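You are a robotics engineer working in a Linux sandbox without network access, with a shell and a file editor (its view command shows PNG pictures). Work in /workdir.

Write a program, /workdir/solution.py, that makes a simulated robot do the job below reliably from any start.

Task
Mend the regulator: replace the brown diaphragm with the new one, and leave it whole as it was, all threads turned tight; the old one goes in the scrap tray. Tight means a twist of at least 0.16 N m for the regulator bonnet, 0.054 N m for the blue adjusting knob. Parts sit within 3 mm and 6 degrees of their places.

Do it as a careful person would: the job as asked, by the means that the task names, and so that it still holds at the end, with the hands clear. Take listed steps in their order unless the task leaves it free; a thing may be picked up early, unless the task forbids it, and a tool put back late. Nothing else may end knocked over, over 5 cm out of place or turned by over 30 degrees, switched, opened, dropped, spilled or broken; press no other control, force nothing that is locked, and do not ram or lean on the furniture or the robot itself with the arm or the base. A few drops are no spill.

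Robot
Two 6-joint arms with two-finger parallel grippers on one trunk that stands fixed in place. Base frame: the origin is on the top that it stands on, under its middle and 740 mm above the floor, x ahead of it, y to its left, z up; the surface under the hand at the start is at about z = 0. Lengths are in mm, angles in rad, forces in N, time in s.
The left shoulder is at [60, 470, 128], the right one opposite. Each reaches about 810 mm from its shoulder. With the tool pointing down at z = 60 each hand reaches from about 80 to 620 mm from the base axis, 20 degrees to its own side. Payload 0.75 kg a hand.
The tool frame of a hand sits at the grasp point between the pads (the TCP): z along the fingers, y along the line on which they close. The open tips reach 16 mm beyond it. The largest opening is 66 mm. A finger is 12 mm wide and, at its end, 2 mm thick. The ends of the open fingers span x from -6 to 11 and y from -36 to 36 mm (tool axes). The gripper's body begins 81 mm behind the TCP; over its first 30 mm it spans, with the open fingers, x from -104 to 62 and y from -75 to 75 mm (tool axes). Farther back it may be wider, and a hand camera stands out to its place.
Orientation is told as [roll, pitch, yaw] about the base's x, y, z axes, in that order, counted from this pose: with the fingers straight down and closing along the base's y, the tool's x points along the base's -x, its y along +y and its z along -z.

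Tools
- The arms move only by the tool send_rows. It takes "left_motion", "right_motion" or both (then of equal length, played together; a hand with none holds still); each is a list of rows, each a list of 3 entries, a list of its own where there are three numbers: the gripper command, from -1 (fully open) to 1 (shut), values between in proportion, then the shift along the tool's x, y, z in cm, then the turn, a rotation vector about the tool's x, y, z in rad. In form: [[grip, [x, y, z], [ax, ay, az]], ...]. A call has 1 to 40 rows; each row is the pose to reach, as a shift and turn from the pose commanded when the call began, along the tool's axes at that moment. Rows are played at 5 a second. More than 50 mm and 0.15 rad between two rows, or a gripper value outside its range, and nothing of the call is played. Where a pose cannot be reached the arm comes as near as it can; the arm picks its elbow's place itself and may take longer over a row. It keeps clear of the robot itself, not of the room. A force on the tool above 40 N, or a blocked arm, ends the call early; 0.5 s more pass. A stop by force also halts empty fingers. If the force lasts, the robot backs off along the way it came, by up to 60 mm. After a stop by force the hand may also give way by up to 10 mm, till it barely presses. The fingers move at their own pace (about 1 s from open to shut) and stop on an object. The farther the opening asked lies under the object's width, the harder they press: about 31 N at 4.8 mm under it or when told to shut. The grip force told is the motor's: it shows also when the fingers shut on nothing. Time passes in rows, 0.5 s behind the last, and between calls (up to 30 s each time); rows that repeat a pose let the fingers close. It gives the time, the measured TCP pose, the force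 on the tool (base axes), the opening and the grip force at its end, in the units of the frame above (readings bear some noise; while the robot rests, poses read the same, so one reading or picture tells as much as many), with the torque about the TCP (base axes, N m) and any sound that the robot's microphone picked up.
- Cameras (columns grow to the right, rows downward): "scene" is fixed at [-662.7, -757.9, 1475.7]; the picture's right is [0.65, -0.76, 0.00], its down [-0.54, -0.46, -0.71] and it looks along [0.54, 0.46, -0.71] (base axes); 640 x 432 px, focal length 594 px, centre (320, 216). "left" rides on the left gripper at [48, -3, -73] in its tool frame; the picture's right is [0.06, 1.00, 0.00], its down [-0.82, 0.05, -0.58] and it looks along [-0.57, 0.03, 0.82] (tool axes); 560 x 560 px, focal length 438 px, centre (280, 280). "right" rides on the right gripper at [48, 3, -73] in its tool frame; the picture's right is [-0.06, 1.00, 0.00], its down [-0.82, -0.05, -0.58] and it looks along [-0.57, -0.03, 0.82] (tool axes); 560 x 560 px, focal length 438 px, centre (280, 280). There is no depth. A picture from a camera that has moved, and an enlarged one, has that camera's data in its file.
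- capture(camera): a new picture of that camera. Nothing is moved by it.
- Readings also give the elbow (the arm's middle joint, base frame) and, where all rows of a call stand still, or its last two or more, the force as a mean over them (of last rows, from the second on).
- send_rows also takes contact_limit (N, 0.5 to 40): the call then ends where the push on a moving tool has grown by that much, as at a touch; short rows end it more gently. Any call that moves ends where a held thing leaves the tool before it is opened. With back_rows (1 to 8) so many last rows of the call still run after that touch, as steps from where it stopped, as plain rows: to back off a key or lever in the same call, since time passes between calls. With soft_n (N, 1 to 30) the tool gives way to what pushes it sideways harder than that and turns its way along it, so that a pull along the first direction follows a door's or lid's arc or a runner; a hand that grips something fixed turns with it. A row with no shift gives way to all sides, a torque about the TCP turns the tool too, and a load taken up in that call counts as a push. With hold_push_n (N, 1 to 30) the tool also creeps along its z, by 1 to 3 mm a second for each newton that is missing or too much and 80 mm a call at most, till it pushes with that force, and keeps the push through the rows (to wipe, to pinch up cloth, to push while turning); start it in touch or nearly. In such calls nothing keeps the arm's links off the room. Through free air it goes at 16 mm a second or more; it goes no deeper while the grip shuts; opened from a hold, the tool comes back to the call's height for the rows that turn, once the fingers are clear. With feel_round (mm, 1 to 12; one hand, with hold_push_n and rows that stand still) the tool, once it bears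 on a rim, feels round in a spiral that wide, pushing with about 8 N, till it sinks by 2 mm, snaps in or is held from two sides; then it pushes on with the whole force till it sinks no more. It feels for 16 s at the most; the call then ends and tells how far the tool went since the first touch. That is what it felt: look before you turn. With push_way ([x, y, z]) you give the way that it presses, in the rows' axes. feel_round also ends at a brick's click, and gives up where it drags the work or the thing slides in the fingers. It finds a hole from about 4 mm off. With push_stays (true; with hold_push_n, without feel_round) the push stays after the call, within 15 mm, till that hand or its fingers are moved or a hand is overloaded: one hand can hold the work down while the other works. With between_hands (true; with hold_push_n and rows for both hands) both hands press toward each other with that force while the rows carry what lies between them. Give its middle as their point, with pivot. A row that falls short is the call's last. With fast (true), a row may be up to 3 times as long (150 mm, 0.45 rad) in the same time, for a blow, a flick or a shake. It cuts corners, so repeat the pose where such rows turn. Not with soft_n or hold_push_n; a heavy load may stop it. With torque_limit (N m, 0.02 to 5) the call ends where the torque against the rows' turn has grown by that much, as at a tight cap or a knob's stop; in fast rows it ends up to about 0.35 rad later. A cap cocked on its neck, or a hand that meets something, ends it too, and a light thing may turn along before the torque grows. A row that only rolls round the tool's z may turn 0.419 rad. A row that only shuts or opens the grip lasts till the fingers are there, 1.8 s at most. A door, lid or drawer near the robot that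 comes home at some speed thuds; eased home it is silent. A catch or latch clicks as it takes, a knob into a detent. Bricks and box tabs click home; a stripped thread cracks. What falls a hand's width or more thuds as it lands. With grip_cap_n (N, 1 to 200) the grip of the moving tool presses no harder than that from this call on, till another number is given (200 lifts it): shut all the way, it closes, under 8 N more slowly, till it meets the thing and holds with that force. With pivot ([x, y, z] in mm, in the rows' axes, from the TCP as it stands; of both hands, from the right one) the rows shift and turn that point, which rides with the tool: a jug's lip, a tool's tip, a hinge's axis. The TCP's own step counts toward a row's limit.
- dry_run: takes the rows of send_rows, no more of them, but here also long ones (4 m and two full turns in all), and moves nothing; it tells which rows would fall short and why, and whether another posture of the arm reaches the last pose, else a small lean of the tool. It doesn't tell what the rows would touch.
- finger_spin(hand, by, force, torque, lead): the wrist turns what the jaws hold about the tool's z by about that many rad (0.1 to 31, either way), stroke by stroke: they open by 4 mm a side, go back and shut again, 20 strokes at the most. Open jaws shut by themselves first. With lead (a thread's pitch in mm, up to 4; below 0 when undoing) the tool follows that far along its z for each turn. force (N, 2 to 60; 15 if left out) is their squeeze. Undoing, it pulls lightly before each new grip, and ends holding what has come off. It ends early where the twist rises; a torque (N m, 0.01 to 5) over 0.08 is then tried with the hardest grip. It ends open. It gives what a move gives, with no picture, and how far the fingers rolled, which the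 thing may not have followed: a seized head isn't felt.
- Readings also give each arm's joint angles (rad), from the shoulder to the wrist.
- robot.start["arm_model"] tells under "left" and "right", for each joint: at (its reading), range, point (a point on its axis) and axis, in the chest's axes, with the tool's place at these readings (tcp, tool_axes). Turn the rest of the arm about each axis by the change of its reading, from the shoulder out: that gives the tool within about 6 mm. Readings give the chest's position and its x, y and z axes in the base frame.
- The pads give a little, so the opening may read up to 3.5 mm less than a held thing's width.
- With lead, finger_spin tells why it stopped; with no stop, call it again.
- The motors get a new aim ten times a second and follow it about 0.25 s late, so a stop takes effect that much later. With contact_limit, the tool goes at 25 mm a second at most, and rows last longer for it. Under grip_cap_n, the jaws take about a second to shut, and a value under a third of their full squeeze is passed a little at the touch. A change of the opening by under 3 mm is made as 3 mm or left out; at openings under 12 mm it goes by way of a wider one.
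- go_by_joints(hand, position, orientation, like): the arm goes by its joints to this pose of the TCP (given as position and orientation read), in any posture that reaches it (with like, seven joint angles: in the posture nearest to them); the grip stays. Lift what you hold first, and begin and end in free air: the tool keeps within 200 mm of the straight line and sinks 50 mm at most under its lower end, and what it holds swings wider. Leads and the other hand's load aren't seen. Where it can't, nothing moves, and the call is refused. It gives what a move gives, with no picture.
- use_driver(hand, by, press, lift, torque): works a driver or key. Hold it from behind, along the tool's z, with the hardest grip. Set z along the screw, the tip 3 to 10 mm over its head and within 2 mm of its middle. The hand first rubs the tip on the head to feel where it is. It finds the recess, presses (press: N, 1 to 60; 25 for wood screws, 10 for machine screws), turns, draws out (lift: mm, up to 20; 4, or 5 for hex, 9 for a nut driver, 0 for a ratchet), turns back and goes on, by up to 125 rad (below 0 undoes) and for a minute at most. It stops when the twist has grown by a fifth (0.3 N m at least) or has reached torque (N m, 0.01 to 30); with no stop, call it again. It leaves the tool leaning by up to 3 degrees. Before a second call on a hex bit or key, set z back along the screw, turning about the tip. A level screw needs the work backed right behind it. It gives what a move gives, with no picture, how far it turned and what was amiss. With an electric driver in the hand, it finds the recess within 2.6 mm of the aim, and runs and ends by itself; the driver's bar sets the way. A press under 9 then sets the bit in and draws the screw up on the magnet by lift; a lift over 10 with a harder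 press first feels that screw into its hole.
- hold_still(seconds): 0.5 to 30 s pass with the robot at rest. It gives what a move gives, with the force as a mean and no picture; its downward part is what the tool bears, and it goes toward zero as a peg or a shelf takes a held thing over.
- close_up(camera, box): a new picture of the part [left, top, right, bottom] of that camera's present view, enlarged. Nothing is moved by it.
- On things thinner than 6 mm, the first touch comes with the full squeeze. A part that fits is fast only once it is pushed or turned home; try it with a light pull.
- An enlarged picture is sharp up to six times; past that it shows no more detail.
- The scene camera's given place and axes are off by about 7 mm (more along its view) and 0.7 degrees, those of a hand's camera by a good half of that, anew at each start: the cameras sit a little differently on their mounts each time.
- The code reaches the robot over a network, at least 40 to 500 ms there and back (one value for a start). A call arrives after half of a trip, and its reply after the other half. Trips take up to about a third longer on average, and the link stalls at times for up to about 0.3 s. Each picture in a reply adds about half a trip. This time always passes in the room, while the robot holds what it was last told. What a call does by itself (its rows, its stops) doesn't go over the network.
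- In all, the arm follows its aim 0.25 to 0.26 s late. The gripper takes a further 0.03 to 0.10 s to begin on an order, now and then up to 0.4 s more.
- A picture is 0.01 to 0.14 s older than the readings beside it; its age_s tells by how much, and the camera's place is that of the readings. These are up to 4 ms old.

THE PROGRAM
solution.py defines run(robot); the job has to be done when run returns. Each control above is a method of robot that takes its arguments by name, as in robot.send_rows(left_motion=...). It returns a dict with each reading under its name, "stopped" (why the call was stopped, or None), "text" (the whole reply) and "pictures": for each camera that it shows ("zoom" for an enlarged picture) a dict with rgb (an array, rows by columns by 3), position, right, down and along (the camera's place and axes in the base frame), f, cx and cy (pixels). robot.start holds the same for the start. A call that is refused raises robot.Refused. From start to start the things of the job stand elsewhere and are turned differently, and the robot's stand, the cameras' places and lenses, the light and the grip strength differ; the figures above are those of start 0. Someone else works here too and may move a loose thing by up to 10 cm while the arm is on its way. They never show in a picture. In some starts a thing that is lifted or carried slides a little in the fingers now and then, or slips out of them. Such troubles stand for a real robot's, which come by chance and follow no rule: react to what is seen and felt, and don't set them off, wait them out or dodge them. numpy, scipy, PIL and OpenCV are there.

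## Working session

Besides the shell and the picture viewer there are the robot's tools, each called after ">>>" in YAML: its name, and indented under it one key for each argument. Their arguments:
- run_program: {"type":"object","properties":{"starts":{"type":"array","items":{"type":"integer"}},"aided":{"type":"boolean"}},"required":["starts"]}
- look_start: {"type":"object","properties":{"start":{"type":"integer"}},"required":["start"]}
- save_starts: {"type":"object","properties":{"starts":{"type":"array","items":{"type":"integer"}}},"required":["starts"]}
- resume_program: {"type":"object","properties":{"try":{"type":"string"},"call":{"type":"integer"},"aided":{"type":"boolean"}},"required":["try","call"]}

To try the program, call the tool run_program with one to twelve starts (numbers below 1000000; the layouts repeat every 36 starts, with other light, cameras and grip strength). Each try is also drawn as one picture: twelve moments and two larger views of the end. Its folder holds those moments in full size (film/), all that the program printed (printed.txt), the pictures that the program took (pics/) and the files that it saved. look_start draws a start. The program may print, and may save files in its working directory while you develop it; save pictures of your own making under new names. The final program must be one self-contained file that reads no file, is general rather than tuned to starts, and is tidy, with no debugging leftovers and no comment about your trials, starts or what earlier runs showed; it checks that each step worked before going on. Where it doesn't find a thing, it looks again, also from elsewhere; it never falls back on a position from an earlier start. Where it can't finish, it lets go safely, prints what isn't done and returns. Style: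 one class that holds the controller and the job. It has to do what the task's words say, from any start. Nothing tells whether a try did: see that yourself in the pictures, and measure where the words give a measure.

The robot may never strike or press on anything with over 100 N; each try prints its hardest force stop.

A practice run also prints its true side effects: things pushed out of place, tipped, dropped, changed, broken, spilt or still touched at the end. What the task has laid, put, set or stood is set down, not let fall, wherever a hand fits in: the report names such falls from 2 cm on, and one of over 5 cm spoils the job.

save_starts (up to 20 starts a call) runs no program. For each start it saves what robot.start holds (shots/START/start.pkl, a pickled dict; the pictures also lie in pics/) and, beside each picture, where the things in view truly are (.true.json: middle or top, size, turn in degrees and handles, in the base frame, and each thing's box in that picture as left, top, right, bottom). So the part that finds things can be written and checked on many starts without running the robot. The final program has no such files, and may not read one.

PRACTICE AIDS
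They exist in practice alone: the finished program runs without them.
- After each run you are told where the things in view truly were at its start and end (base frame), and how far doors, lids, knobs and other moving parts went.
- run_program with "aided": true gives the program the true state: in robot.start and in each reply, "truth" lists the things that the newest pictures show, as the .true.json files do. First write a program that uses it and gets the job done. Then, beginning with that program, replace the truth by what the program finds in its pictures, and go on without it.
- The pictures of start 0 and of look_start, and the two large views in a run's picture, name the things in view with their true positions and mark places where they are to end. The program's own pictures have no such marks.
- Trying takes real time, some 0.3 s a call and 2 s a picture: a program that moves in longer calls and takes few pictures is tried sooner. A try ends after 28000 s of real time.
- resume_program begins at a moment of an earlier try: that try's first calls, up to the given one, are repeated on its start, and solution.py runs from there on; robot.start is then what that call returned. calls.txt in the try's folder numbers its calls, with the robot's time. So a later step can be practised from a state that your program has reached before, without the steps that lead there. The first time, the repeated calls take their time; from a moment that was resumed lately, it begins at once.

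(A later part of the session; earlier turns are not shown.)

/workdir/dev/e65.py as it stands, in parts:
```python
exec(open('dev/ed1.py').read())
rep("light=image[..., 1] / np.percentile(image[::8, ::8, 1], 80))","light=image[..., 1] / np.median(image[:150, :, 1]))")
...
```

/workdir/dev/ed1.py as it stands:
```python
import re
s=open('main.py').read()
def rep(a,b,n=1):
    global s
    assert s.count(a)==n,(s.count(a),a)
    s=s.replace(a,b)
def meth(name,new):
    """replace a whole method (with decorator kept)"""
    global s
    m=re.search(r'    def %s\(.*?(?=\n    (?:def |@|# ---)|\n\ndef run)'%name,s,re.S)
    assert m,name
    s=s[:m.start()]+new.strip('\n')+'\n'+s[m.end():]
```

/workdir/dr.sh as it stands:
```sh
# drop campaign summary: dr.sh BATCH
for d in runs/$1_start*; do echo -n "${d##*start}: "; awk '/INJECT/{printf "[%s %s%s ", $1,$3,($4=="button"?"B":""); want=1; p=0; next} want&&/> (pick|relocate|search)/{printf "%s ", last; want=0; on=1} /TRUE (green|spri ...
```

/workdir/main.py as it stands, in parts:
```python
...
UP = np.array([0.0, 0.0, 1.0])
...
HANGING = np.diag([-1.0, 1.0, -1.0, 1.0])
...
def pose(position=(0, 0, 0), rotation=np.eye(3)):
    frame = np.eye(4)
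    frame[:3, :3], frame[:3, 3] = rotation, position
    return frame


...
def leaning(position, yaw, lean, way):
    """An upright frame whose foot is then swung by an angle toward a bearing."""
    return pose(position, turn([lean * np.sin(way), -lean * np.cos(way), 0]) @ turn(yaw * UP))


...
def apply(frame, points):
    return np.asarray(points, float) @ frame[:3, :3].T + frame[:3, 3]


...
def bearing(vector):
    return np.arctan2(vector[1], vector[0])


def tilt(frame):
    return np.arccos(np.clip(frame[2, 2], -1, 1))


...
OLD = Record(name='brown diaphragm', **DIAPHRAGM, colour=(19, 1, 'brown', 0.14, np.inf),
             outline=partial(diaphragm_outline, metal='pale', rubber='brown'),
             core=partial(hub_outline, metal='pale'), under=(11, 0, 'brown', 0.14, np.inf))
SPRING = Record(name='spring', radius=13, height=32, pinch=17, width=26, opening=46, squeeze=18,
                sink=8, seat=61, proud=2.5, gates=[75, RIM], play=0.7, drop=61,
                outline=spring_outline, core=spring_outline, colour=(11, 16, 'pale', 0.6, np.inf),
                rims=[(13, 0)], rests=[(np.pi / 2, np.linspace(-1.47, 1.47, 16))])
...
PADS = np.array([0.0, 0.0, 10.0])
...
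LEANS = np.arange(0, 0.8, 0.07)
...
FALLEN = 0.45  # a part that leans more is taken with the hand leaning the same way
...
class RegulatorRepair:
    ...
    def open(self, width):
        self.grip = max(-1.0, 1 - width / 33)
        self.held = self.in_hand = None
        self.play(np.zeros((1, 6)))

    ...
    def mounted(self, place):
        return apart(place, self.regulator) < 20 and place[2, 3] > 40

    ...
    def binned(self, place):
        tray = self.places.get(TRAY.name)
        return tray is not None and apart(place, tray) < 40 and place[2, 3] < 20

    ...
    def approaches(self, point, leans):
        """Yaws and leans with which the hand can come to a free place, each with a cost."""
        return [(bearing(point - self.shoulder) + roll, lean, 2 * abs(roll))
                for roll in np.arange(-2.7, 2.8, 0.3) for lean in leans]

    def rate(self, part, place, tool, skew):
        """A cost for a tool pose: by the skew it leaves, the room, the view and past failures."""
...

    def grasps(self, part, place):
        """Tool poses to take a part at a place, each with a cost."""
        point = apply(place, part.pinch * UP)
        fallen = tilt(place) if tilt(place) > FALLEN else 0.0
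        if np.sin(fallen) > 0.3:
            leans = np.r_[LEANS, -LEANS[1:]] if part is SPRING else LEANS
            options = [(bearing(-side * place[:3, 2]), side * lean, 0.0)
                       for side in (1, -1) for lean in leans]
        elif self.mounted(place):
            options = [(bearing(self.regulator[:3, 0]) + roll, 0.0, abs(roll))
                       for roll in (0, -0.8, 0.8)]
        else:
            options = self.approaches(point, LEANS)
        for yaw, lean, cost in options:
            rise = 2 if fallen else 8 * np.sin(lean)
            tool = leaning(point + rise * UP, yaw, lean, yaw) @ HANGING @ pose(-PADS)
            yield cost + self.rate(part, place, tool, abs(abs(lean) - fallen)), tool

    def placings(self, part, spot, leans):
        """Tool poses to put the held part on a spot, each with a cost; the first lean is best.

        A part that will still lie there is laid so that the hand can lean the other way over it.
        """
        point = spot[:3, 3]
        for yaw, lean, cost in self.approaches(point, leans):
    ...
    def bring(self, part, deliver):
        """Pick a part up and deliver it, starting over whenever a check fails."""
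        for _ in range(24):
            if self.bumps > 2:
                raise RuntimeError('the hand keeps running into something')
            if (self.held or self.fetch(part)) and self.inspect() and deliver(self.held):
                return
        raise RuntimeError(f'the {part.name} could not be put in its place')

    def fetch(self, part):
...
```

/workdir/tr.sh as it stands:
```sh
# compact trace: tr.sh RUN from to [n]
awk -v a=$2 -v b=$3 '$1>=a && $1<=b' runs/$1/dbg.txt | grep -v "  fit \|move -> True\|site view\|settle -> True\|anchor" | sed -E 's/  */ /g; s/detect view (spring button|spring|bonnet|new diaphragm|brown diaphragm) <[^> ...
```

>>> run_program:
  starts: [200,201,202,203,204,205,206,207,208,209,210,211]
  aided: true

```text
start 200: the program ran to its end; ended at 760 s after 352 calls; force stops 0; side effects: none; picture: runs/058_start200/film.png
truly, at the start (base frame, mm): new diaphragm middle [155.0, -24.0, 9.0], turned -69.0 degrees; regulator bonnet middle [300.0, 120.0, 84.0], turned -90.0 degrees; blue adjusting knob middle [300.0, 120.0, 129.0], turned -90.0 degrees; scrap tray top [272.0, -88.0, 4.0], turned -115.0 degrees; scrap tray middle [272.0, -88.0, 15.0], turned -115.0 degrees; leaflet middle [574.0, 19.0, 133.0], turned -93.0 degrees; work gloves middle [568.0, 526.0, 13.0], turned -170.0 degrees
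truly, at the end (base frame, mm): new diaphragm middle [264.0, 299.0, 9.0], turned 62.0 degrees; green spring middle [300.0, 120.0, 77.0], turned -90.0 degrees; spring button middle [143.0, 156.0, 10.0], turned -108.0 degrees; regulator bonnet middle [385.0, 321.0, 32.0], turned 111.0 degrees; blue adjusting knob middle [385.0, 321.0, 80.0], turned 108.0 degrees; brown diaphragm middle [300.0, 120.0, 66.0], turned -90.0 degrees; scrap tray top [272.0, -88.0, 4.0], turned -115.0 degrees; red hose middle [325.0, -487.0, 5.0]; red hose plug middle [418.0, -415.0, 9.0], turned -90.0 degrees; red hose plug middle [418.0, -560.0, 9.0], turned -90.0 degrees; blue hose plug middle [418.0, -355.0, 9.0], turned -90.0 degrees
Stopped: the place for the spring button is out of reach. Not done: take off the spring button; take out the spring; scrap the brown diaphragm; fit the new diaphragm; put back the spring; put back the spring button; put back and tighten the bonnet; tighten the knob.
calls 353 t 759.2 cpu 188 MB 454

start 201: the program ran to its end; ended at 1160 s after 705 calls; force stops 0; side effects: none; picture: runs/058_start201/film.png
truly, at the start (base frame, mm): new diaphragm middle [278.0, 22.0, 9.0], turned 161.0 degrees; regulator bonnet middle [300.0, 220.0, 84.0], turned -90.0 degrees; blue adjusting knob middle [300.0, 220.0, 129.0], turned -90.0 degrees; scrap tray top [386.0, -53.0, 4.0], turned -96.0 degrees; red hose middle [325.0, -387.0, 5.0]; red hose plug middle [418.0, -460.0, 9.0], turned -90.0 degrees; red hose plug middle [418.0, -315.0, 9.0], turned -90.0 degrees; blue hose plug middle [418.0, -255.0, 9.0], turned -90.0 degrees; hose chart middle [680.0, -550.0, 148.0], turned -90.0 degrees
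truly, at the end (base frame, mm): regulator bonnet middle [300.0, 220.0, 84.0], turned -48.0 degrees; blue adjusting knob middle [300.0, 220.0, 129.0], turned -48.0 degrees; brown diaphragm middle [389.0, -55.0, 13.0], turned 125.0 degrees; scrap tray top [386.0, -53.0, 4.0], turned -96.0 degrees; red hose middle [325.0, -387.0, 5.0]; red hose plug middle [418.0, -460.0, 9.0], turned -90.0 degrees; leaflet middle [612.0, 172.0, 133.0], turned -92.0 degrees; red hose plug middle [418.0, -315.0, 9.0], turned -90.0 degrees; scrap tray middle [386.0, -53.0, 15.0], turned -96.0 degrees; blue hose plug middle [418.0, -255.0, 9.0], turned -90.0 degrees; hose chart middle [680.0, -550.0, 148.0], turned -90.0 degrees
The regulator is mended.
calls 706 t 1159.6 cpu 72 MB 422

start 202: the program ran to its end; ended at 898 s after 636 calls; force stops 0; side effects: none; picture: runs/058_start202/film.png
truly, at the start (base frame, mm): new diaphragm middle [284.0, -6.0, 9.0], turned -46.0 degrees; regulator bonnet middle [250.0, 170.0, 84.0], turned -90.0 degrees; blue adjusting knob middle [250.0, 170.0, 129.0], turned -90.0 degrees; scrap tray top [219.0, -134.0, 4.0], turned -110.0 degrees; red hose middle [275.0, -437.0, 5.0]; red hose plug middle [368.0, -510.0, 9.0], turned -90.0 degrees; red hose plug middle [368.0, -365.0, 9.0], turned -90.0 degrees; blue hose plug middle [368.0, -305.0, 9.0], turned -90.0 degrees; hose chart middle [630.0, -600.0, 148.0], turned -90.0 degrees; leaflet middle [570.0, 202.0, 133.0], turned -93.0 degrees
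truly, at the end (base frame, mm): regulator bonnet middle [250.0, 170.0, 84.0], turned 93.0 degrees; blue adjusting knob middle [250.0, 170.0, 129.0], turned 93.0 degrees; brown diaphragm middle [215.0, -140.0, 13.0], turned -133.0 degrees; scrap tray top [219.0, -134.0, 4.0], turned -110.0 degrees; red hose middle [275.0, -437.0, 5.0]; red hose plug middle [368.0, -510.0, 9.0], turned -90.0 degrees; red hose plug middle [368.0, -365.0, 9.0], turned -90.0 degrees; leaflet middle [570.0, 202.0, 133.0], turned -93.0 degrees; blue hose plug middle [368.0, -305.0, 9.0], turned -90.0 degrees; scrap tray middle [219.0, -134.0, 15.0], turned -110.0 degrees; hose chart middle [630.0, -600.0, 148.0], turned -90.0 degrees
The regulator is mended.
calls 637 t 898.4 cpu 43 MB 404

start 203: the program ran to its end; ended at 625 s after 385 calls; force stops 3, the hardest at 52 N; side effects: none; picture: runs/058_start203/film.png
truly, at the start (base frame, mm): new diaphragm middle [280.0, -84.0, 9.0], turned 82.0 degrees; regulator bonnet middle [250.0, 220.0, 84.0], turned -90.0 degrees; blue adjusting knob middle [250.0, 220.0, 129.0], turned -90.0 degrees; scrap tray top [306.0, 62.0, 4.0], turned -148.0 degrees; red hose plug middle [368.0, -460.0, 9.0], turned -90.0 degrees; red hose middle [275.0, -387.0, 5.0]; red hose plug middle [368.0, -315.0, 9.0], turned -90.0 degrees; blue hose plug middle [368.0, -255.0, 9.0], turned -90.0 degrees; leaflet middle [567.0, 263.0, 133.0], turned -93.0 degrees; hose chart middle [630.0, -550.0, 148.0], turned -90.0 degrees; scrap tray middle [306.0, 62.0, 15.0], turned -148.0 degrees
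truly, at the end (base frame, mm): new diaphragm middle [280.0, -84.0, 9.0], turned 82.0 degrees; green spring middle [379.0, 413.0, 16.0], turned -8.0 degrees; spring button middle [141.0, 287.0, 10.0], turned 139.0 degrees; brown diaphragm middle [266.0, 120.0, 11.0], turned 28.0 degrees; scrap tray top [306.0, 62.0, 4.0], turned -148.0 degrees; scrap tray middle [306.0, 62.0, 15.0], turned -148.0 degrees; red hose plug middle [368.0, -460.0, 9.0], turned -90.0 degrees; red hose middle [275.0, -387.0, 5.0]; leaflet middle [567.0, 263.0, 133.0], turned -93.0 degrees; red hose plug middle [368.0, -315.0, 9.0], turned -90.0 degrees; blue hose plug middle [368.0, -255.0, 9.0], turned -90.0 degrees; hose chart middle [630.0, -550.0, 148.0], turned -90.0 degrees
Stopped: the hand keeps running into something. Not done: scrap the brown diaphragm; fit the new diaphragm; put back the spring; put back the spring button; put back and tighten the bonnet; tighten the knob.
calls 386 t 625.4 cpu 37 MB 411

start 204: the program ran to its end; ended at 1091 s after 736 calls; force stops 0; side effects: none; picture: runs/058_start204/film.png
truly, at the start (base frame, mm): new diaphragm middle [183.0, 98.0, 9.0], turned 57.0 degrees; regulator bonnet middle [250.0, 220.0, 84.0], turned -90.0 degrees; blue adjusting knob middle [250.0, 220.0, 129.0], turned -90.0 degrees; scrap tray top [310.0, 70.0, 4.0], turned -106.0 degrees; red hose plug middle [368.0, -460.0, 9.0], turned -90.0 degrees; red hose middle [275.0, -387.0, 5.0]; red hose plug middle [368.0, -315.0, 9.0], turned -90.0 degrees; blue hose plug middle [368.0, -255.0, 9.0], turned -90.0 degrees; hose chart middle [630.0, -550.0, 148.0], turned -90.0 degrees; leaflet middle [513.0, 150.0, 133.0], turned -91.0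 degrees; scrap tray middle [310.0, 70.0, 15.0], turned -106.0 degrees
truly, at the end (base frame, mm): regulator bonnet middle [250.0, 220.0, 84.0], turned -13.0 degrees; blue adjusting knob middle [250.0, 220.0, 129.0], turned -13.0 degrees; brown diaphragm middle [312.0, 70.0, 13.0], turned 132.0 degrees; scrap tray top [310.0, 70.0, 4.0], turned -106.0 degrees; scrap tray middle [310.0, 70.0, 15.0], turned -106.0 degrees; leaflet middle [513.0, 150.0, 133.0], turned -91.0 degrees; red hose plug middle [368.0, -460.0, 9.0], turned -90.0 degrees; red hose middle [275.0, -387.0, 5.0]; red hose plug middle [368.0, -315.0, 9.0], turned -90.0 degrees; blue hose plug middle [368.0, -255.0, 9.0], turned -90.0 degrees; hose chart middle [630.0, -550.0, 148.0], turned -90.0 degrees
The regulator is mended.
calls 737 t 1091.1 cpu 43 MB 422

start 205: the program ran to its end; ended at 942 s after 612 calls; force stops 3, the hardest at 58 N; side effects: none; picture: runs/058_start205/film.png
truly, at the start (base frame, mm): new diaphragm middle [274.0, 179.0, 9.0], turned -60.0 degrees; regulator bonnet middle [250.0, 320.0, 84.0], turned -90.0 degrees; blue adjusting knob middle [250.0, 320.0, 129.0], turned -90.0 degrees; scrap tray top [268.0, 18.0, 4.0], turned -107.0 degrees; leaflet middle [539.0, 296.0, 133.0], turned -84.0 degrees; red hose plug middle [368.0, -360.0, 9.0], turned -90.0 degrees; red hose middle [275.0, -287.0, 5.0]; hose chart middle [630.0, -450.0, 148.0], turned -90.0 degrees; red hose plug middle [368.0, -215.0, 9.0], turned -90.0 degrees; scrap tray middle [268.0, 18.0, 15.0], turned -107.0 degrees
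truly, at the end (base frame, mm): new diaphragm middle [274.0, 179.0, 9.0], turned -60.0 degrees; green spring middle [200.0, 680.0, 16.0], turned -18.0 degrees; spring button middle [155.0, 238.0, 10.0], turned 138.0 degrees; regulator bonnet middle [259.0, 487.0, 32.0], turned 19.0 degrees; blue adjusting knob middle [259.0, 487.0, 80.0], turned 17.0 degrees; brown diaphragm middle [278.0, 230.0, 9.0], turned 163.0 degrees; scrap tray top [268.0, 18.0, 4.0], turned -107.0 degrees; leaflet middle [539.0, 296.0, 133.0], turned -84.0 degrees; scrap tray middle [268.0, 18.0, 15.0], turned -107.0 degrees; red hose plug middle [368.0, -360.0, 9.0], turned -90.0 degrees; red hose middle [275.0, -287.0, 5.0]; hose chart middle [630.0, -450.0, 148.0], turned -90.0 degrees; red hose plug middle [368.0, -215.0, 9.0], turned -90.0 degrees
Stopped: the hand keeps running into something. Not done: scrap the brown diaphragm; fit the new diaphragm; put back the spring; put back the spring button; put back and tighten the bonnet; tighten the knob.
calls 613 t 941.8 cpu 75 MB 440

start 206: the program ran to its end; ended at 983 s after 730 calls; force stops 0; side effects: none; picture: runs/058_start206/film.png
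truly, at the start (base frame, mm): new diaphragm middle [174.0, 82.0, 9.0], turned 166.0 degrees; regulator bonnet middle [300.0, 120.0, 84.0], turned -90.0 degrees; blue adjusting knob middle [300.0, 120.0, 129.0], turned -90.0 degrees; red hose middle [325.0, -487.0, 5.0]; red hose plug middle [418.0, -415.0, 9.0], turned -90.0 degrees; red hose plug middle [418.0, -560.0, 9.0], turned -90.0 degrees; leaflet middle [574.0, 159.0, 133.0], turned -83.0 degrees; blue hose plug middle [418.0, -355.0, 9.0], turned -90.0 degrees
truly, at the end (base frame, mm): regulator bonnet middle [300.0, 120.0, 84.0], turned 74.0 degrees; blue adjusting knob middle [300.0, 120.0, 129.0], turned 74.0 degrees; brown diaphragm middle [218.0, -51.0, 13.0], turned 92.0 degrees; scrap tray middle [216.0, -51.0, 15.0], turned -67.0 degrees; leaflet middle [574.0, 159.0, 133.0], turned -83.0 degrees; red hose middle [325.0, -487.0, 5.0]; red hose plug middle [418.0, -415.0, 9.0], turned -90.0 degrees; red hose plug middle [418.0, -560.0, 9.0], turned -90.0 degrees; blue hose plug middle [418.0, -355.0, 9.0], turned -90.0 degrees
The regulator is mended.
calls 731 t 983.4 cpu 43 MB 433

start 207: the program ran to its end; ended at 256 s after 153 calls; force stops 0; side effects: none; picture: runs/058_start207/film.png
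truly, at the start (base frame, mm): new diaphragm middle [302.0, -123.0, 9.0], turned -154.0 degrees; regulator bonnet middle [250.0, 70.0, 84.0], turned -90.0 degrees; blue adjusting knob middle [250.0, 70.0, 129.0], turned -90.0 degrees; scrap tray top [131.0, 88.0, 4.0], turned 153.0 degrees; scrap tray middle [131.0, 88.0, 15.0], turned 153.0 degrees; leaflet middle [558.0, 45.0, 133.0], turned -84.0 degrees; blue hose plug middle [368.0, -405.0, 9.0], turned -90.0 degrees
truly, at the end (base frame, mm): new diaphragm middle [257.0, -117.0, 9.0], turned -47.0 degrees; regulator bonnet middle [250.0, 70.0, 84.0], turned -90.0 degrees; blue adjusting knob middle [250.0, 70.0, 129.0], turned -90.0 degrees; scrap tray top [131.0, 88.0, 4.0], turned 153.0 degrees; red hose middle [275.0, -537.0, 5.0]; red hose plug middle [368.0, -465.0, 9.0], turned -90.0 degrees; blue hose plug middle [368.0, -405.0, 9.0], turned -90.0 degrees; red hose plug middle [368.0, -610.0, 9.0], turned -90.0 degrees; scrap tray middle [131.0, 88.0, 15.0], turned 153.0 degrees; leaflet middle [558.0, 45.0, 133.0], turned -84.0 degrees; hose chart middle [630.0, -700.0, 148.0], turned -90.0 degrees
Stopped: the place for the new diaphragm is out of reach. Not done: find the regulator, the new diaphragm and the tray; back off the knob; take off the bonnet; take off the spring button; take out the spring; scrap the brown diaphragm; fit the new diaphragm; put back the spring; put back the spring button; put back and tighten the bonnet; tighten the knob.
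calls 154 t 255.6 cpu 24 MB 446

start 208: the program ran to its end; ended at 784 s after 478 calls; force stops 3, the hardest at 40 N; side effects: none; picture: runs/058_start208/film.png
truly, at the start (base frame, mm): new diaphragm middle [210.0, -66.0, 9.0], turned -143.0 degrees; regulator bonnet middle [250.0, 70.0, 84.0], turned -90.0 degrees; blue adjusting knob middle [250.0, 70.0, 129.0], turned -90.0 degrees; scrap tray top [347.0, -117.0, 4.0], turned -104.0 degrees; scrap tray middle [347.0, -117.0, 15.0], turned -104.0 degrees; leaflet middle [556.0, 61.0, 133.0], turned -91.0 degrees; blue hose plug middle [368.0, -405.0, 9.0], turned -90.0 degrees
truly, at the end (base frame, mm): new diaphragm middle [210.0, -66.0, 9.0], turned -143.0 degrees; green spring middle [271.0, 401.0, 16.0], turned -64.0 degrees; spring button middle [251.0, 326.0, 10.0], turned -126.0 degrees; regulator bonnet middle [163.0, 205.0, 32.0], turned -51.0 degrees; blue adjusting knob middle [163.0, 205.0, 80.0], turned -55.0 degrees; brown diaphragm middle [334.0, -78.0, 15.0], turned -134.0 degrees; scrap tray top [346.0, -106.0, 4.0], turned -101.0 degrees; scrap tray middle [346.0, -106.0, 15.0], turned -101.0 degrees; red hose middle [275.0, -537.0, 5.0]; red hose plug middle [368.0, -465.0, 9.0], turned -90.0 degrees; blue hose plug middle [368.0, -405.0, 9.0], turned -90.0 degrees; leaflet middle [556.0, 61.0, 133.0], turned -91.0 degrees; red hose plug middle [368.0, -610.0, 9.0], turned -90.0 degrees; hose chart middle [630.0, -700.0, 148.0], turned -90.0 degrees
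Stopped: the hand keeps running into something. Not done: scrap the brown diaphragm; fit the new diaphragm; put back the spring; put back the spring button; put back and tighten the bonnet; tighten the knob.
calls 479 t 783.9 cpu 41 MB 454

start 209: the program ran to its end; ended at 935 s after 648 calls; force stops 0; side effects: none; picture: runs/058_start209/film.png
truly, at the start (base frame, mm): new diaphragm middle [378.0, 172.0, 9.0], turned -12.0 degrees; regulator bonnet middle [300.0, 320.0, 84.0], turned -90.0 degrees; blue adjusting knob middle [300.0, 320.0, 129.0], turned -90.0 degrees; scrap tray top [337.0, -6.0, 4.0], turned -121.0 degrees; red hose plug middle [418.0, -360.0, 9.0], turned -90.0 degrees; red hose middle [325.0, -287.0, 5.0]; red hose plug middle [418.0, -215.0, 9.0], turned -90.0 degrees; leaflet middle [603.0, 281.0, 133.0], turned -97.0 degrees; hose chart middle [680.0, -450.0, 148.0], turned -90.0 degrees
truly, at the end (base frame, mm): regulator bonnet middle [300.0, 320.0, 84.0], turned 9.0 degrees; blue adjusting knob middle [300.0, 320.0, 129.0], turned 9.0 degrees; brown diaphragm middle [336.0, -4.0, 15.0], turned 83.0 degrees; scrap tray top [337.0, -6.0, 4.0], turned -121.0 degrees; leaflet middle [603.0, 281.0, 133.0], turned -97.0 degrees; red hose plug middle [418.0, -360.0, 9.0], turned -90.0 degrees; red hose middle [325.0, -287.0, 5.0]; scrap tray middle [337.0, -6.0, 15.0], turned -121.0 degrees; red hose plug middle [418.0, -215.0, 9.0], turned -90.0 degrees; hose chart middle [680.0, -450.0, 148.0], turned -90.0 degrees
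The regulator is mended.
calls 649 t 934.7 cpu 44 MB 431

start 210: the program ran to its end; ended at 671 s after 427 calls; force stops 3, the hardest at 50 N; side effects: none; picture: runs/058_start210/film.png
truly, at the start (base frame, mm): new diaphragm middle [140.0, 35.0, 9.0], turned -149.0 degrees; regulator bonnet middle [200.0, 120.0, 84.0], turned -90.0 degrees; blue adjusting knob middle [200.0, 120.0, 129.0], turned -90.0 degrees; scrap tray top [247.0, -130.0, 4.0], turned -57.0 degrees; leaflet middle [512.0, 71.0, 133.0], turned -91.0 degrees; red hose plug middle [318.0, -415.0, 9.0], turned -90.0 degrees; red hose plug middle [318.0, -560.0, 9.0], turned -90.0 degrees; red hose middle [225.0, -487.0, 5.0]; blue hose plug middle [318.0, -355.0, 9.0], turned -90.0 degrees; hose chart middle [580.0, -650.0, 148.0], turned -90.0 degrees; work gloves middle [468.0, 526.0, 13.0], turned -170.0 degrees
truly, at the end (base frame, mm): new diaphragm middle [140.0, 35.0, 9.0], turned -149.0 degrees; spring button middle [287.0, 288.0, 10.0], turned -158.0 degrees; regulator bonnet middle [148.0, 268.0, 32.0], turned 66.0 degrees; blue adjusting knob middle [148.0, 268.0, 80.0], turned 65.0 degrees; brown diaphragm middle [234.0, 43.0, 11.0], turned -53.0 degrees; scrap tray top [247.0, -130.0, 4.0], turned -57.0 degrees; leaflet middle [512.0, 71.0, 133.0], turned -91.0 degrees; scrap tray middle [247.0, -130.0, 15.0], turned -57.0 degrees; red hose plug middle [318.0, -415.0, 9.0], turned -90.0 degrees; red hose plug middle [318.0, -560.0, 9.0], turned -90.0 degrees; red hose middle [225.0, -487.0, 5.0]; blue hose plug middle [318.0, -355.0, 9.0], turned -90.0 degrees; hose chart middle [580.0, -650.0, 148.0], turned -90.0 degrees
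Stopped: the hand keeps running into something. Not done: scrap the brown diaphragm; fit the new diaphragm; put back the spring; put back the spring button; put back and tighten the bonnet; tighten the knob.
calls 428 t 671.4 cpu 47 MB 408

start 211: the program ran to its end; ended at 1118 s after 716 calls; force stops 0; side effects: none; picture: runs/058_start211/film.png
truly, at the start (base frame, mm): new diaphragm middle [246.0, 133.0, 9.0], turned 6.0 degrees; regulator bonnet middle [300.0, 270.0, 84.0], turned -90.0 degrees; blue adjusting knob middle [300.0, 270.0, 129.0], turned -90.0 degrees; scrap tray top [298.0, -36.0, 4.0], turned -79.0 degrees; red hose plug middle [418.0, -410.0, 9.0], turned -90.0 degrees; red hose middle [325.0, -337.0, 5.0]; leaflet middle [603.0, 307.0, 133.0], turned -82.0 degrees; red hose plug middle [418.0, -265.0, 9.0], turned -90.0 degrees; blue hose plug middle [418.0, -205.0, 9.0], turned -90.0 degrees; hose chart middle [680.0, -500.0, 148.0], turned -90.0 degrees
truly, at the end (base frame, mm): regulator bonnet middle [300.0, 270.0, 84.0], turned -17.0 degrees; blue adjusting knob middle [300.0, 270.0, 129.0], turned -17.0 degrees; brown diaphragm middle [299.0, -38.0, 13.0], turned -113.0 degrees; scrap tray top [298.0, -36.0, 4.0], turned -79.0 degrees; red hose plug middle [418.0, -410.0, 9.0], turned -90.0 degrees; leaflet middle [603.0, 307.0, 133.0], turned -82.0 degrees; red hose middle [325.0, -337.0, 5.0]; scrap tray middle [298.0, -36.0, 15.0], turned -79.0 degrees; red hose plug middle [418.0, -265.0, 9.0], turned -90.0 degrees; blue hose plug middle [418.0, -205.0, 9.0], turned -90.0 degrees; hose chart middle [680.0, -500.0, 148.0], turned -90.0 degrees
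The regulator is mended.
calls 717 t 1117.6 cpu 58 MB 429
```

```bash
cd /workdir; cp main.py old/main_058.py; sh dr.sh 058 | cut -c1-230; for n in 203 205 210; do echo "== $n"; c=$(grep INJECT runs/058_start$n/dbg.txt | tail -1 | awk '{print $1}'); sh tr.sh 058_start$n $c 900 300 | grep -E "choose|!!|settle|shut|det " | head -16 | cut -c1-90; done
```

```text
200: [124 new t 0 z9.0 ok picks 2] [271 springB t 0 z10.0 FAIL picks 4] Stopped: the place for the spring button is out of reach. No
201: [225 springB t 180 z10.0 ok picks 3] [341 spring t 0 z16.0 ok picks 2] [399 brown t 0 z9.0 ok picks 2] [451 new t 0 z9.0 ok picks 2]  The regulator is mended.
202: [231 spring t 0 z77.0 ok picks 2] [287 brown t 180 z9.0 ok picks 3] [358 new t 0 z9.0 ok picks 2] [458 springB t 0 z10.0 ok picks 2]  The regulator is mended.
203: [237 spring t 0 z16.0 ok picks 2] [301 brown t 134 z11.0 FAIL picks 7] Stopped: the hand keeps running into something. Not done: sc
204: [214 springB t 0 z10.0 ok picks 2] [282 spring t 0 z16.0 ok picks 2] [375 new t 0 z9.0 ok picks 2]  The regulator is mended.
205: [223 springB t 0 z10.0 ok picks 2] [294 spring t 90 z13.0 ok picks 2] [369 brown t 180 z9.0 FAIL picks 16] Stopped: the hand keeps running into something. Not done: sc
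206: [281 brown t 0 z9.0 ok picks 2] [344 new t 0 z71.0 ok picks 2] [414 spring t 90 z13.0 ok picks 3] [551 springB t 0 z10.0 ok picks 2]  The regulator is mended.
207: [138 new t 180 z9.0 FAIL picks 2] Stopped: the place for the new diaphragm is out of reach. No
208: [208 springB t 0 z103.0 ok picks 1] [259 spring t 90 z13.0 ok picks 2] [327 brown t 134 z15.0 FAIL picks 11] Stopped: the hand keeps running into something. Not done: sc
209: [261 spring t 90 z13.0 ok picks 2] [327 brown t 180 z9.0 ok picks 2] [387 new t 0 z9.0 ok picks 2] [483 springB t 0 z97.0 ok picks 2]  The regulator is mended.
210: [276 brown t 134 z11.0 FAIL picks 9] Stopped: the hand keeps running into something. Not done: sc
211: [246 spring t 0 z16.0 ok picks 2] [307 brown t 0 z9.0 ok picks 2] [364 new t 0 z9.0 ok picks 2] [466 springB t 120 z12.0 ok picks 4]  The regulator is mended.
== 203
 306 choose -> <[283 152 99] t-0 y-55> 
 310 det 40 -> None 
 314 det 130 -> None 
 317 det 130 -> <[278 122 14] t-46 y-2> 
 319 choose -> <[273 123 24] t-28 y-10> 
 325 det 40 -> <[264 125 17] t-44 y34> 
 327 choose -> <[272 127 26. ] t-44 y14> 
 336 det 40 -> <[265 126. 19] t-43 y30> 
 338 !! stopped in row 8 (left hand): the force on the tool passed its limit at 46 N (the 
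 338 settle -> False n=0 at <[303. 136 60] t-43 y20> err [-30. -8 -32] F[-4, 4, 0]
 339 !! None stops so far: 1, the hardest at 46 N
 340 !! None stops so far: 1, the hardest at 46 N
 341 choose -> <[273 127 28] t-44 y13> 
 342 !! None stops so far: 1, the hardest at 46 N
 343 !! None stops so far: 1, the hardest at 46 N
 345 !! None stops so far: 1, the hardest at 46 N
== 205
 374 choose -> <[246 249 98] t-0 y-50> 
 378 det 40 -> <[268 223 17] t-46 y-110> 
 380 choose -> <[273 217 26. ] t-44 y-50> 
 384 det 40 -> <[270 220. 15] t-42 y-110> 
 386 choose -> <[266 225 24] t-36 y124> 
 398 det 40 -> <[271 222 16] t-1 y-100> 
 400 choose -> <[274 223 27] t-16 y-170> 
 414 det 40 -> <[270 222 18. ] t-1 y-100> 
 416 !! stopped in row 6 (left hand): the force on the tool passed its limit at 58 N (the 
 416 settle -> False n=0 at <[285 225 69] t-15 y-168> err [-12 -2 -40] F[-4, 3, 0]
 417 !! None stops so far: 1, the hardest at 58 N
 418 !! None stops so far: 1, the hardest at 58 N
 419 choose -> <[271 218 28] t-24 y105> 
 420 !! None stops so far: 1, the hardest at 58 N
 422 !! None stops so far: 1, the hardest at 58 N
 424 !! None stops so far: 1, the hardest at 58 N
== 210
 281 choose -> <[212 68 97] t-0 y-86> 
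 287 det 40 -> <[245 33 15] t-46 y-178> 
 289 choose -> <[245 35 27. ] t-8 y88> 
 297 det 40 -> <[246 34 15] t-45 y-177> 
 301 settle -> False n=2 at <[259 39 31] t-8 y89> err [-13. -2 -4] F[5, 0, 9]
 305 choose -> <[246 42 24] t-44 y90> 
 313 det 40 -> <[232 42 16] t-45 y55> 
 315 choose -> <[239 46 24] t-44 y-150> 
 327 det 40 -> None 
 337 det 130 -> <[231 43. 15] t-44 y52> 
 339 choose -> <[238. 46 24] t-44 y28> 
 345 det 40 -> <[231 42 16] t-45 y53> 
 347 settle -> False n=2 at <[263 60. 59. ] t-44 y30> err [-0 -0 -4] F[-4, 8, 15]
 349 !! stopped in row 7 (left hand): the force on the tool passed its limit at 47 N (the 
 349 settle -> False n=0 at <[266 59 58] t-45 y33> err [-28. -13 -33] F[-1, 0, 0]
 350 !! None stops so far: 1, the hardest at 47 N
```

```bash
cd /workdir; sh tr.sh 058_start200 271 900 300 | grep -E "choose|!!|settle|shut|det |> (reloc|search)" | cut -c1-70 | tr '\n' ';'; echo; sh tr.sh 058_start207 138 900 300 | grep -E "choose|!!|settle|shut|det |> (reloc|search)" | cut -c1-70 | tr '\n' ';'
```

```text
 276 choose -> <[250 283 133] t-0 y-44> ; 279 det 40 -> None ; 280 > relocate btn; 282 det 130 -> None ; 285 det 130 -> <[312 152 50] t45 y8> ; 287 choose -> <[320 143 65] t-36 y-50> ; 292 det 40 -> None ; 293 > relocate btn; 297 det 130 -> <[462 53 5] t42 y2> ; 299 choose -> <[467 52 23] t-0 y170> ; 307 det 40 -> None ; 308 > relocate btn; 315 det 130 -> None ; 315 > search btn; 318 det 220 -> None ; 321 det 220 -> None ; 326 det 220 -> None ; 329 det 220 -> None ; 334 det 220 -> None ; 339 det 220 -> None ; 342 det 220 -> None ; 345 det 220 -> <[133 149 -0] t4 y-0> ; 350 det 40 -> <[138 146. 2] t44 y9> ;
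 139 !! None heard: thud; 143 choose -> <[ 314 -112 142] t-24 y-66> ; 147 det 40 -> None ; 148 > relocate new diaphragm; 150 det 130 -> <[ 268 -109 15] t-46 y-173> ;
```

```bash
cd /workdir; cat > dev/e66.py <<'EOF'
exec(open('dev/ed1.py').read())
meth('grasps','''
    def grasps(self, part, place):
        """Tool poses to take a part at a place, each with a cost.

        A fallen part is taken across its axis, by a hand that leans its way if it is to be righted.
        """
        point, axis = apply(place, part.pinch * UP), place[:3, 2]
        fallen = tilt(place) > FALLEN
        options = self.approaches(point, LEANS)
        if fallen:
            options += [(bearing(side * axis), lean, 0.0)
                        for side in (1, -1) for lean in np.r_[LEANS, -LEANS[1:]]]
        elif self.mounted(place):
            options = [(bearing(self.regulator[:3, 0]) + roll, 0.0, abs(roll))
                       for roll in (0, -0.8, 0.8)]
        for yaw, lean, cost in options:
            rise = 2 if fallen else 8 * np.sin(lean)
            tool = leaning(point + rise * UP, yaw, lean, yaw) @ HANGING @ pose(-PADS)
            _, across, along = -axis @ tool[:3, :3] if fallen else UP
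            skew = abs(lean)
            if fallen and part.name != OLD.name:
                skew = np.arccos(np.clip(abs(along) if part is SPRING else along, -1, 1))
            yield cost + 300 * abs(across) + self.rate(part, place, tool, skew), tool
''')
rep('''        """Pick a part up and deliver it, starting over whenever a check fails."""
        for _ in range(24):
            if self.bumps > 2:
                raise RuntimeError('the hand keeps running into something')
''','''        """Pick a part up and deliver it, starting over whenever a check fails."""
        for _ in range(24):
            place = self.places[part.name]
            if part is OLD and not self.held and self.binned(place) and tilt(place) > FALLEN:
                return
            if self.bumps > 2:
                raise RuntimeError('the hand keeps running into something')
''')
open('main.py','w').write(s)
EOF
python3 dev/e66.py; awk 'length>100' main.py; sh tr.sh 058_start205 294 369 300 | grep -E "choose|inspect|det " | head -8 | cut -c1-90;  sh tr.sh 058_start209 327 400 300 | grep -E "choose|inspect|det |shut|creep" | head -12 | cut -c1-90
```

```text
 297 inspect -> False 
 299 choose -> <[177 130 71. ] t-0 y-71> 
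 302 det 40 -> <[210 113 12. ] t87 y58> 
 304 choose -> <[199 119 24. ] t-24 y152> 
 312 det 40 -> <[210 115 11] t88 y61> 
 317 det 40 -> <[210 115 11] t88 y60> 
 321 inspect -> True in_hand [-12 0 18] axis [52 0] place <[181 132. 21] t91 y161>
 322 choose -> <[200 679 28] t-36 y-30> 
 330 inspect -> False 
 332 choose -> <[306 211 98. ] t-0 y-46> 
 336 det 40 -> <[305 193 16] t-0 y-93> 
 338 choose -> <[305 187 26. ] t-32 y89> 
 346 det 40 -> <[305 193 16] t-2 y-97> 
 350 det 40 -> <[305 194 17. ] t-0 y-97> 
 351 shut 12 -> None gap 42 force 11
 354 inspect -> True in_hand [-2 -0 10] axis [30 -0] place <[304 195 28] t-0 y90>
 355 choose -> <[329. -8 32] t-0 y-9> 
 361 inspect -> True in_hand [-1 -0 10] axis [32 -0] place <[331. -9 66] t-34 y-9>
 364 inspect -> True in_hand [-1 -0 10] axis [32 -0] place <[332 -7 26] t-31 y-9>
 367 creep 22 [-1 -0 10] -> True n=3 at <[329 -6 31] t-2 y-9> F[-5, 9, 0]
```

```bash
cd /workdir; cat > dev/e67.py <<'EOF'
exec(open('dev/ed1.py').read())
rep('''            _, across, along = -axis @ tool[:3, :3] if fallen else UP
            skew = abs(lean)
            if fallen and part.name != OLD.name:
                skew = np.arccos(np.clip(abs(along) if part is SPRING else along, -1, 1))
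            yield cost + 300 * abs(across) + self.rate(part, place, tool, skew), tool
''','''            _, across, along = np.clip(-axis @ tool[:3, :3], -1, 1)
            skew = abs(lean)
            if fallen and part.name != OLD.name:
                skew = np.arccos(abs(along) if part is SPRING else along)
            yield cost + 300 * fallen * abs(across) + self.rate(part, place, tool, skew), tool
''')
rep('''and tilt(place) > FALLEN:
                return
''','''and tilt(place) > FALLEN:
                return  # it has tumbled into the tray, where the open jaws have no room
''')
open('main.py','w').write(s)
EOF
python3 dev/e67.py; awk 'length>100' main.py; sed -i 's/^PARTS=.*/PARTS=[(BUTTON,420),(SPRING,450),(OLD,300),(NEW,200)]/' exp3.py; cat main.py hook.py exp3.py > solution.py; python3 -c "import solution"
```

```text
(no output)
```

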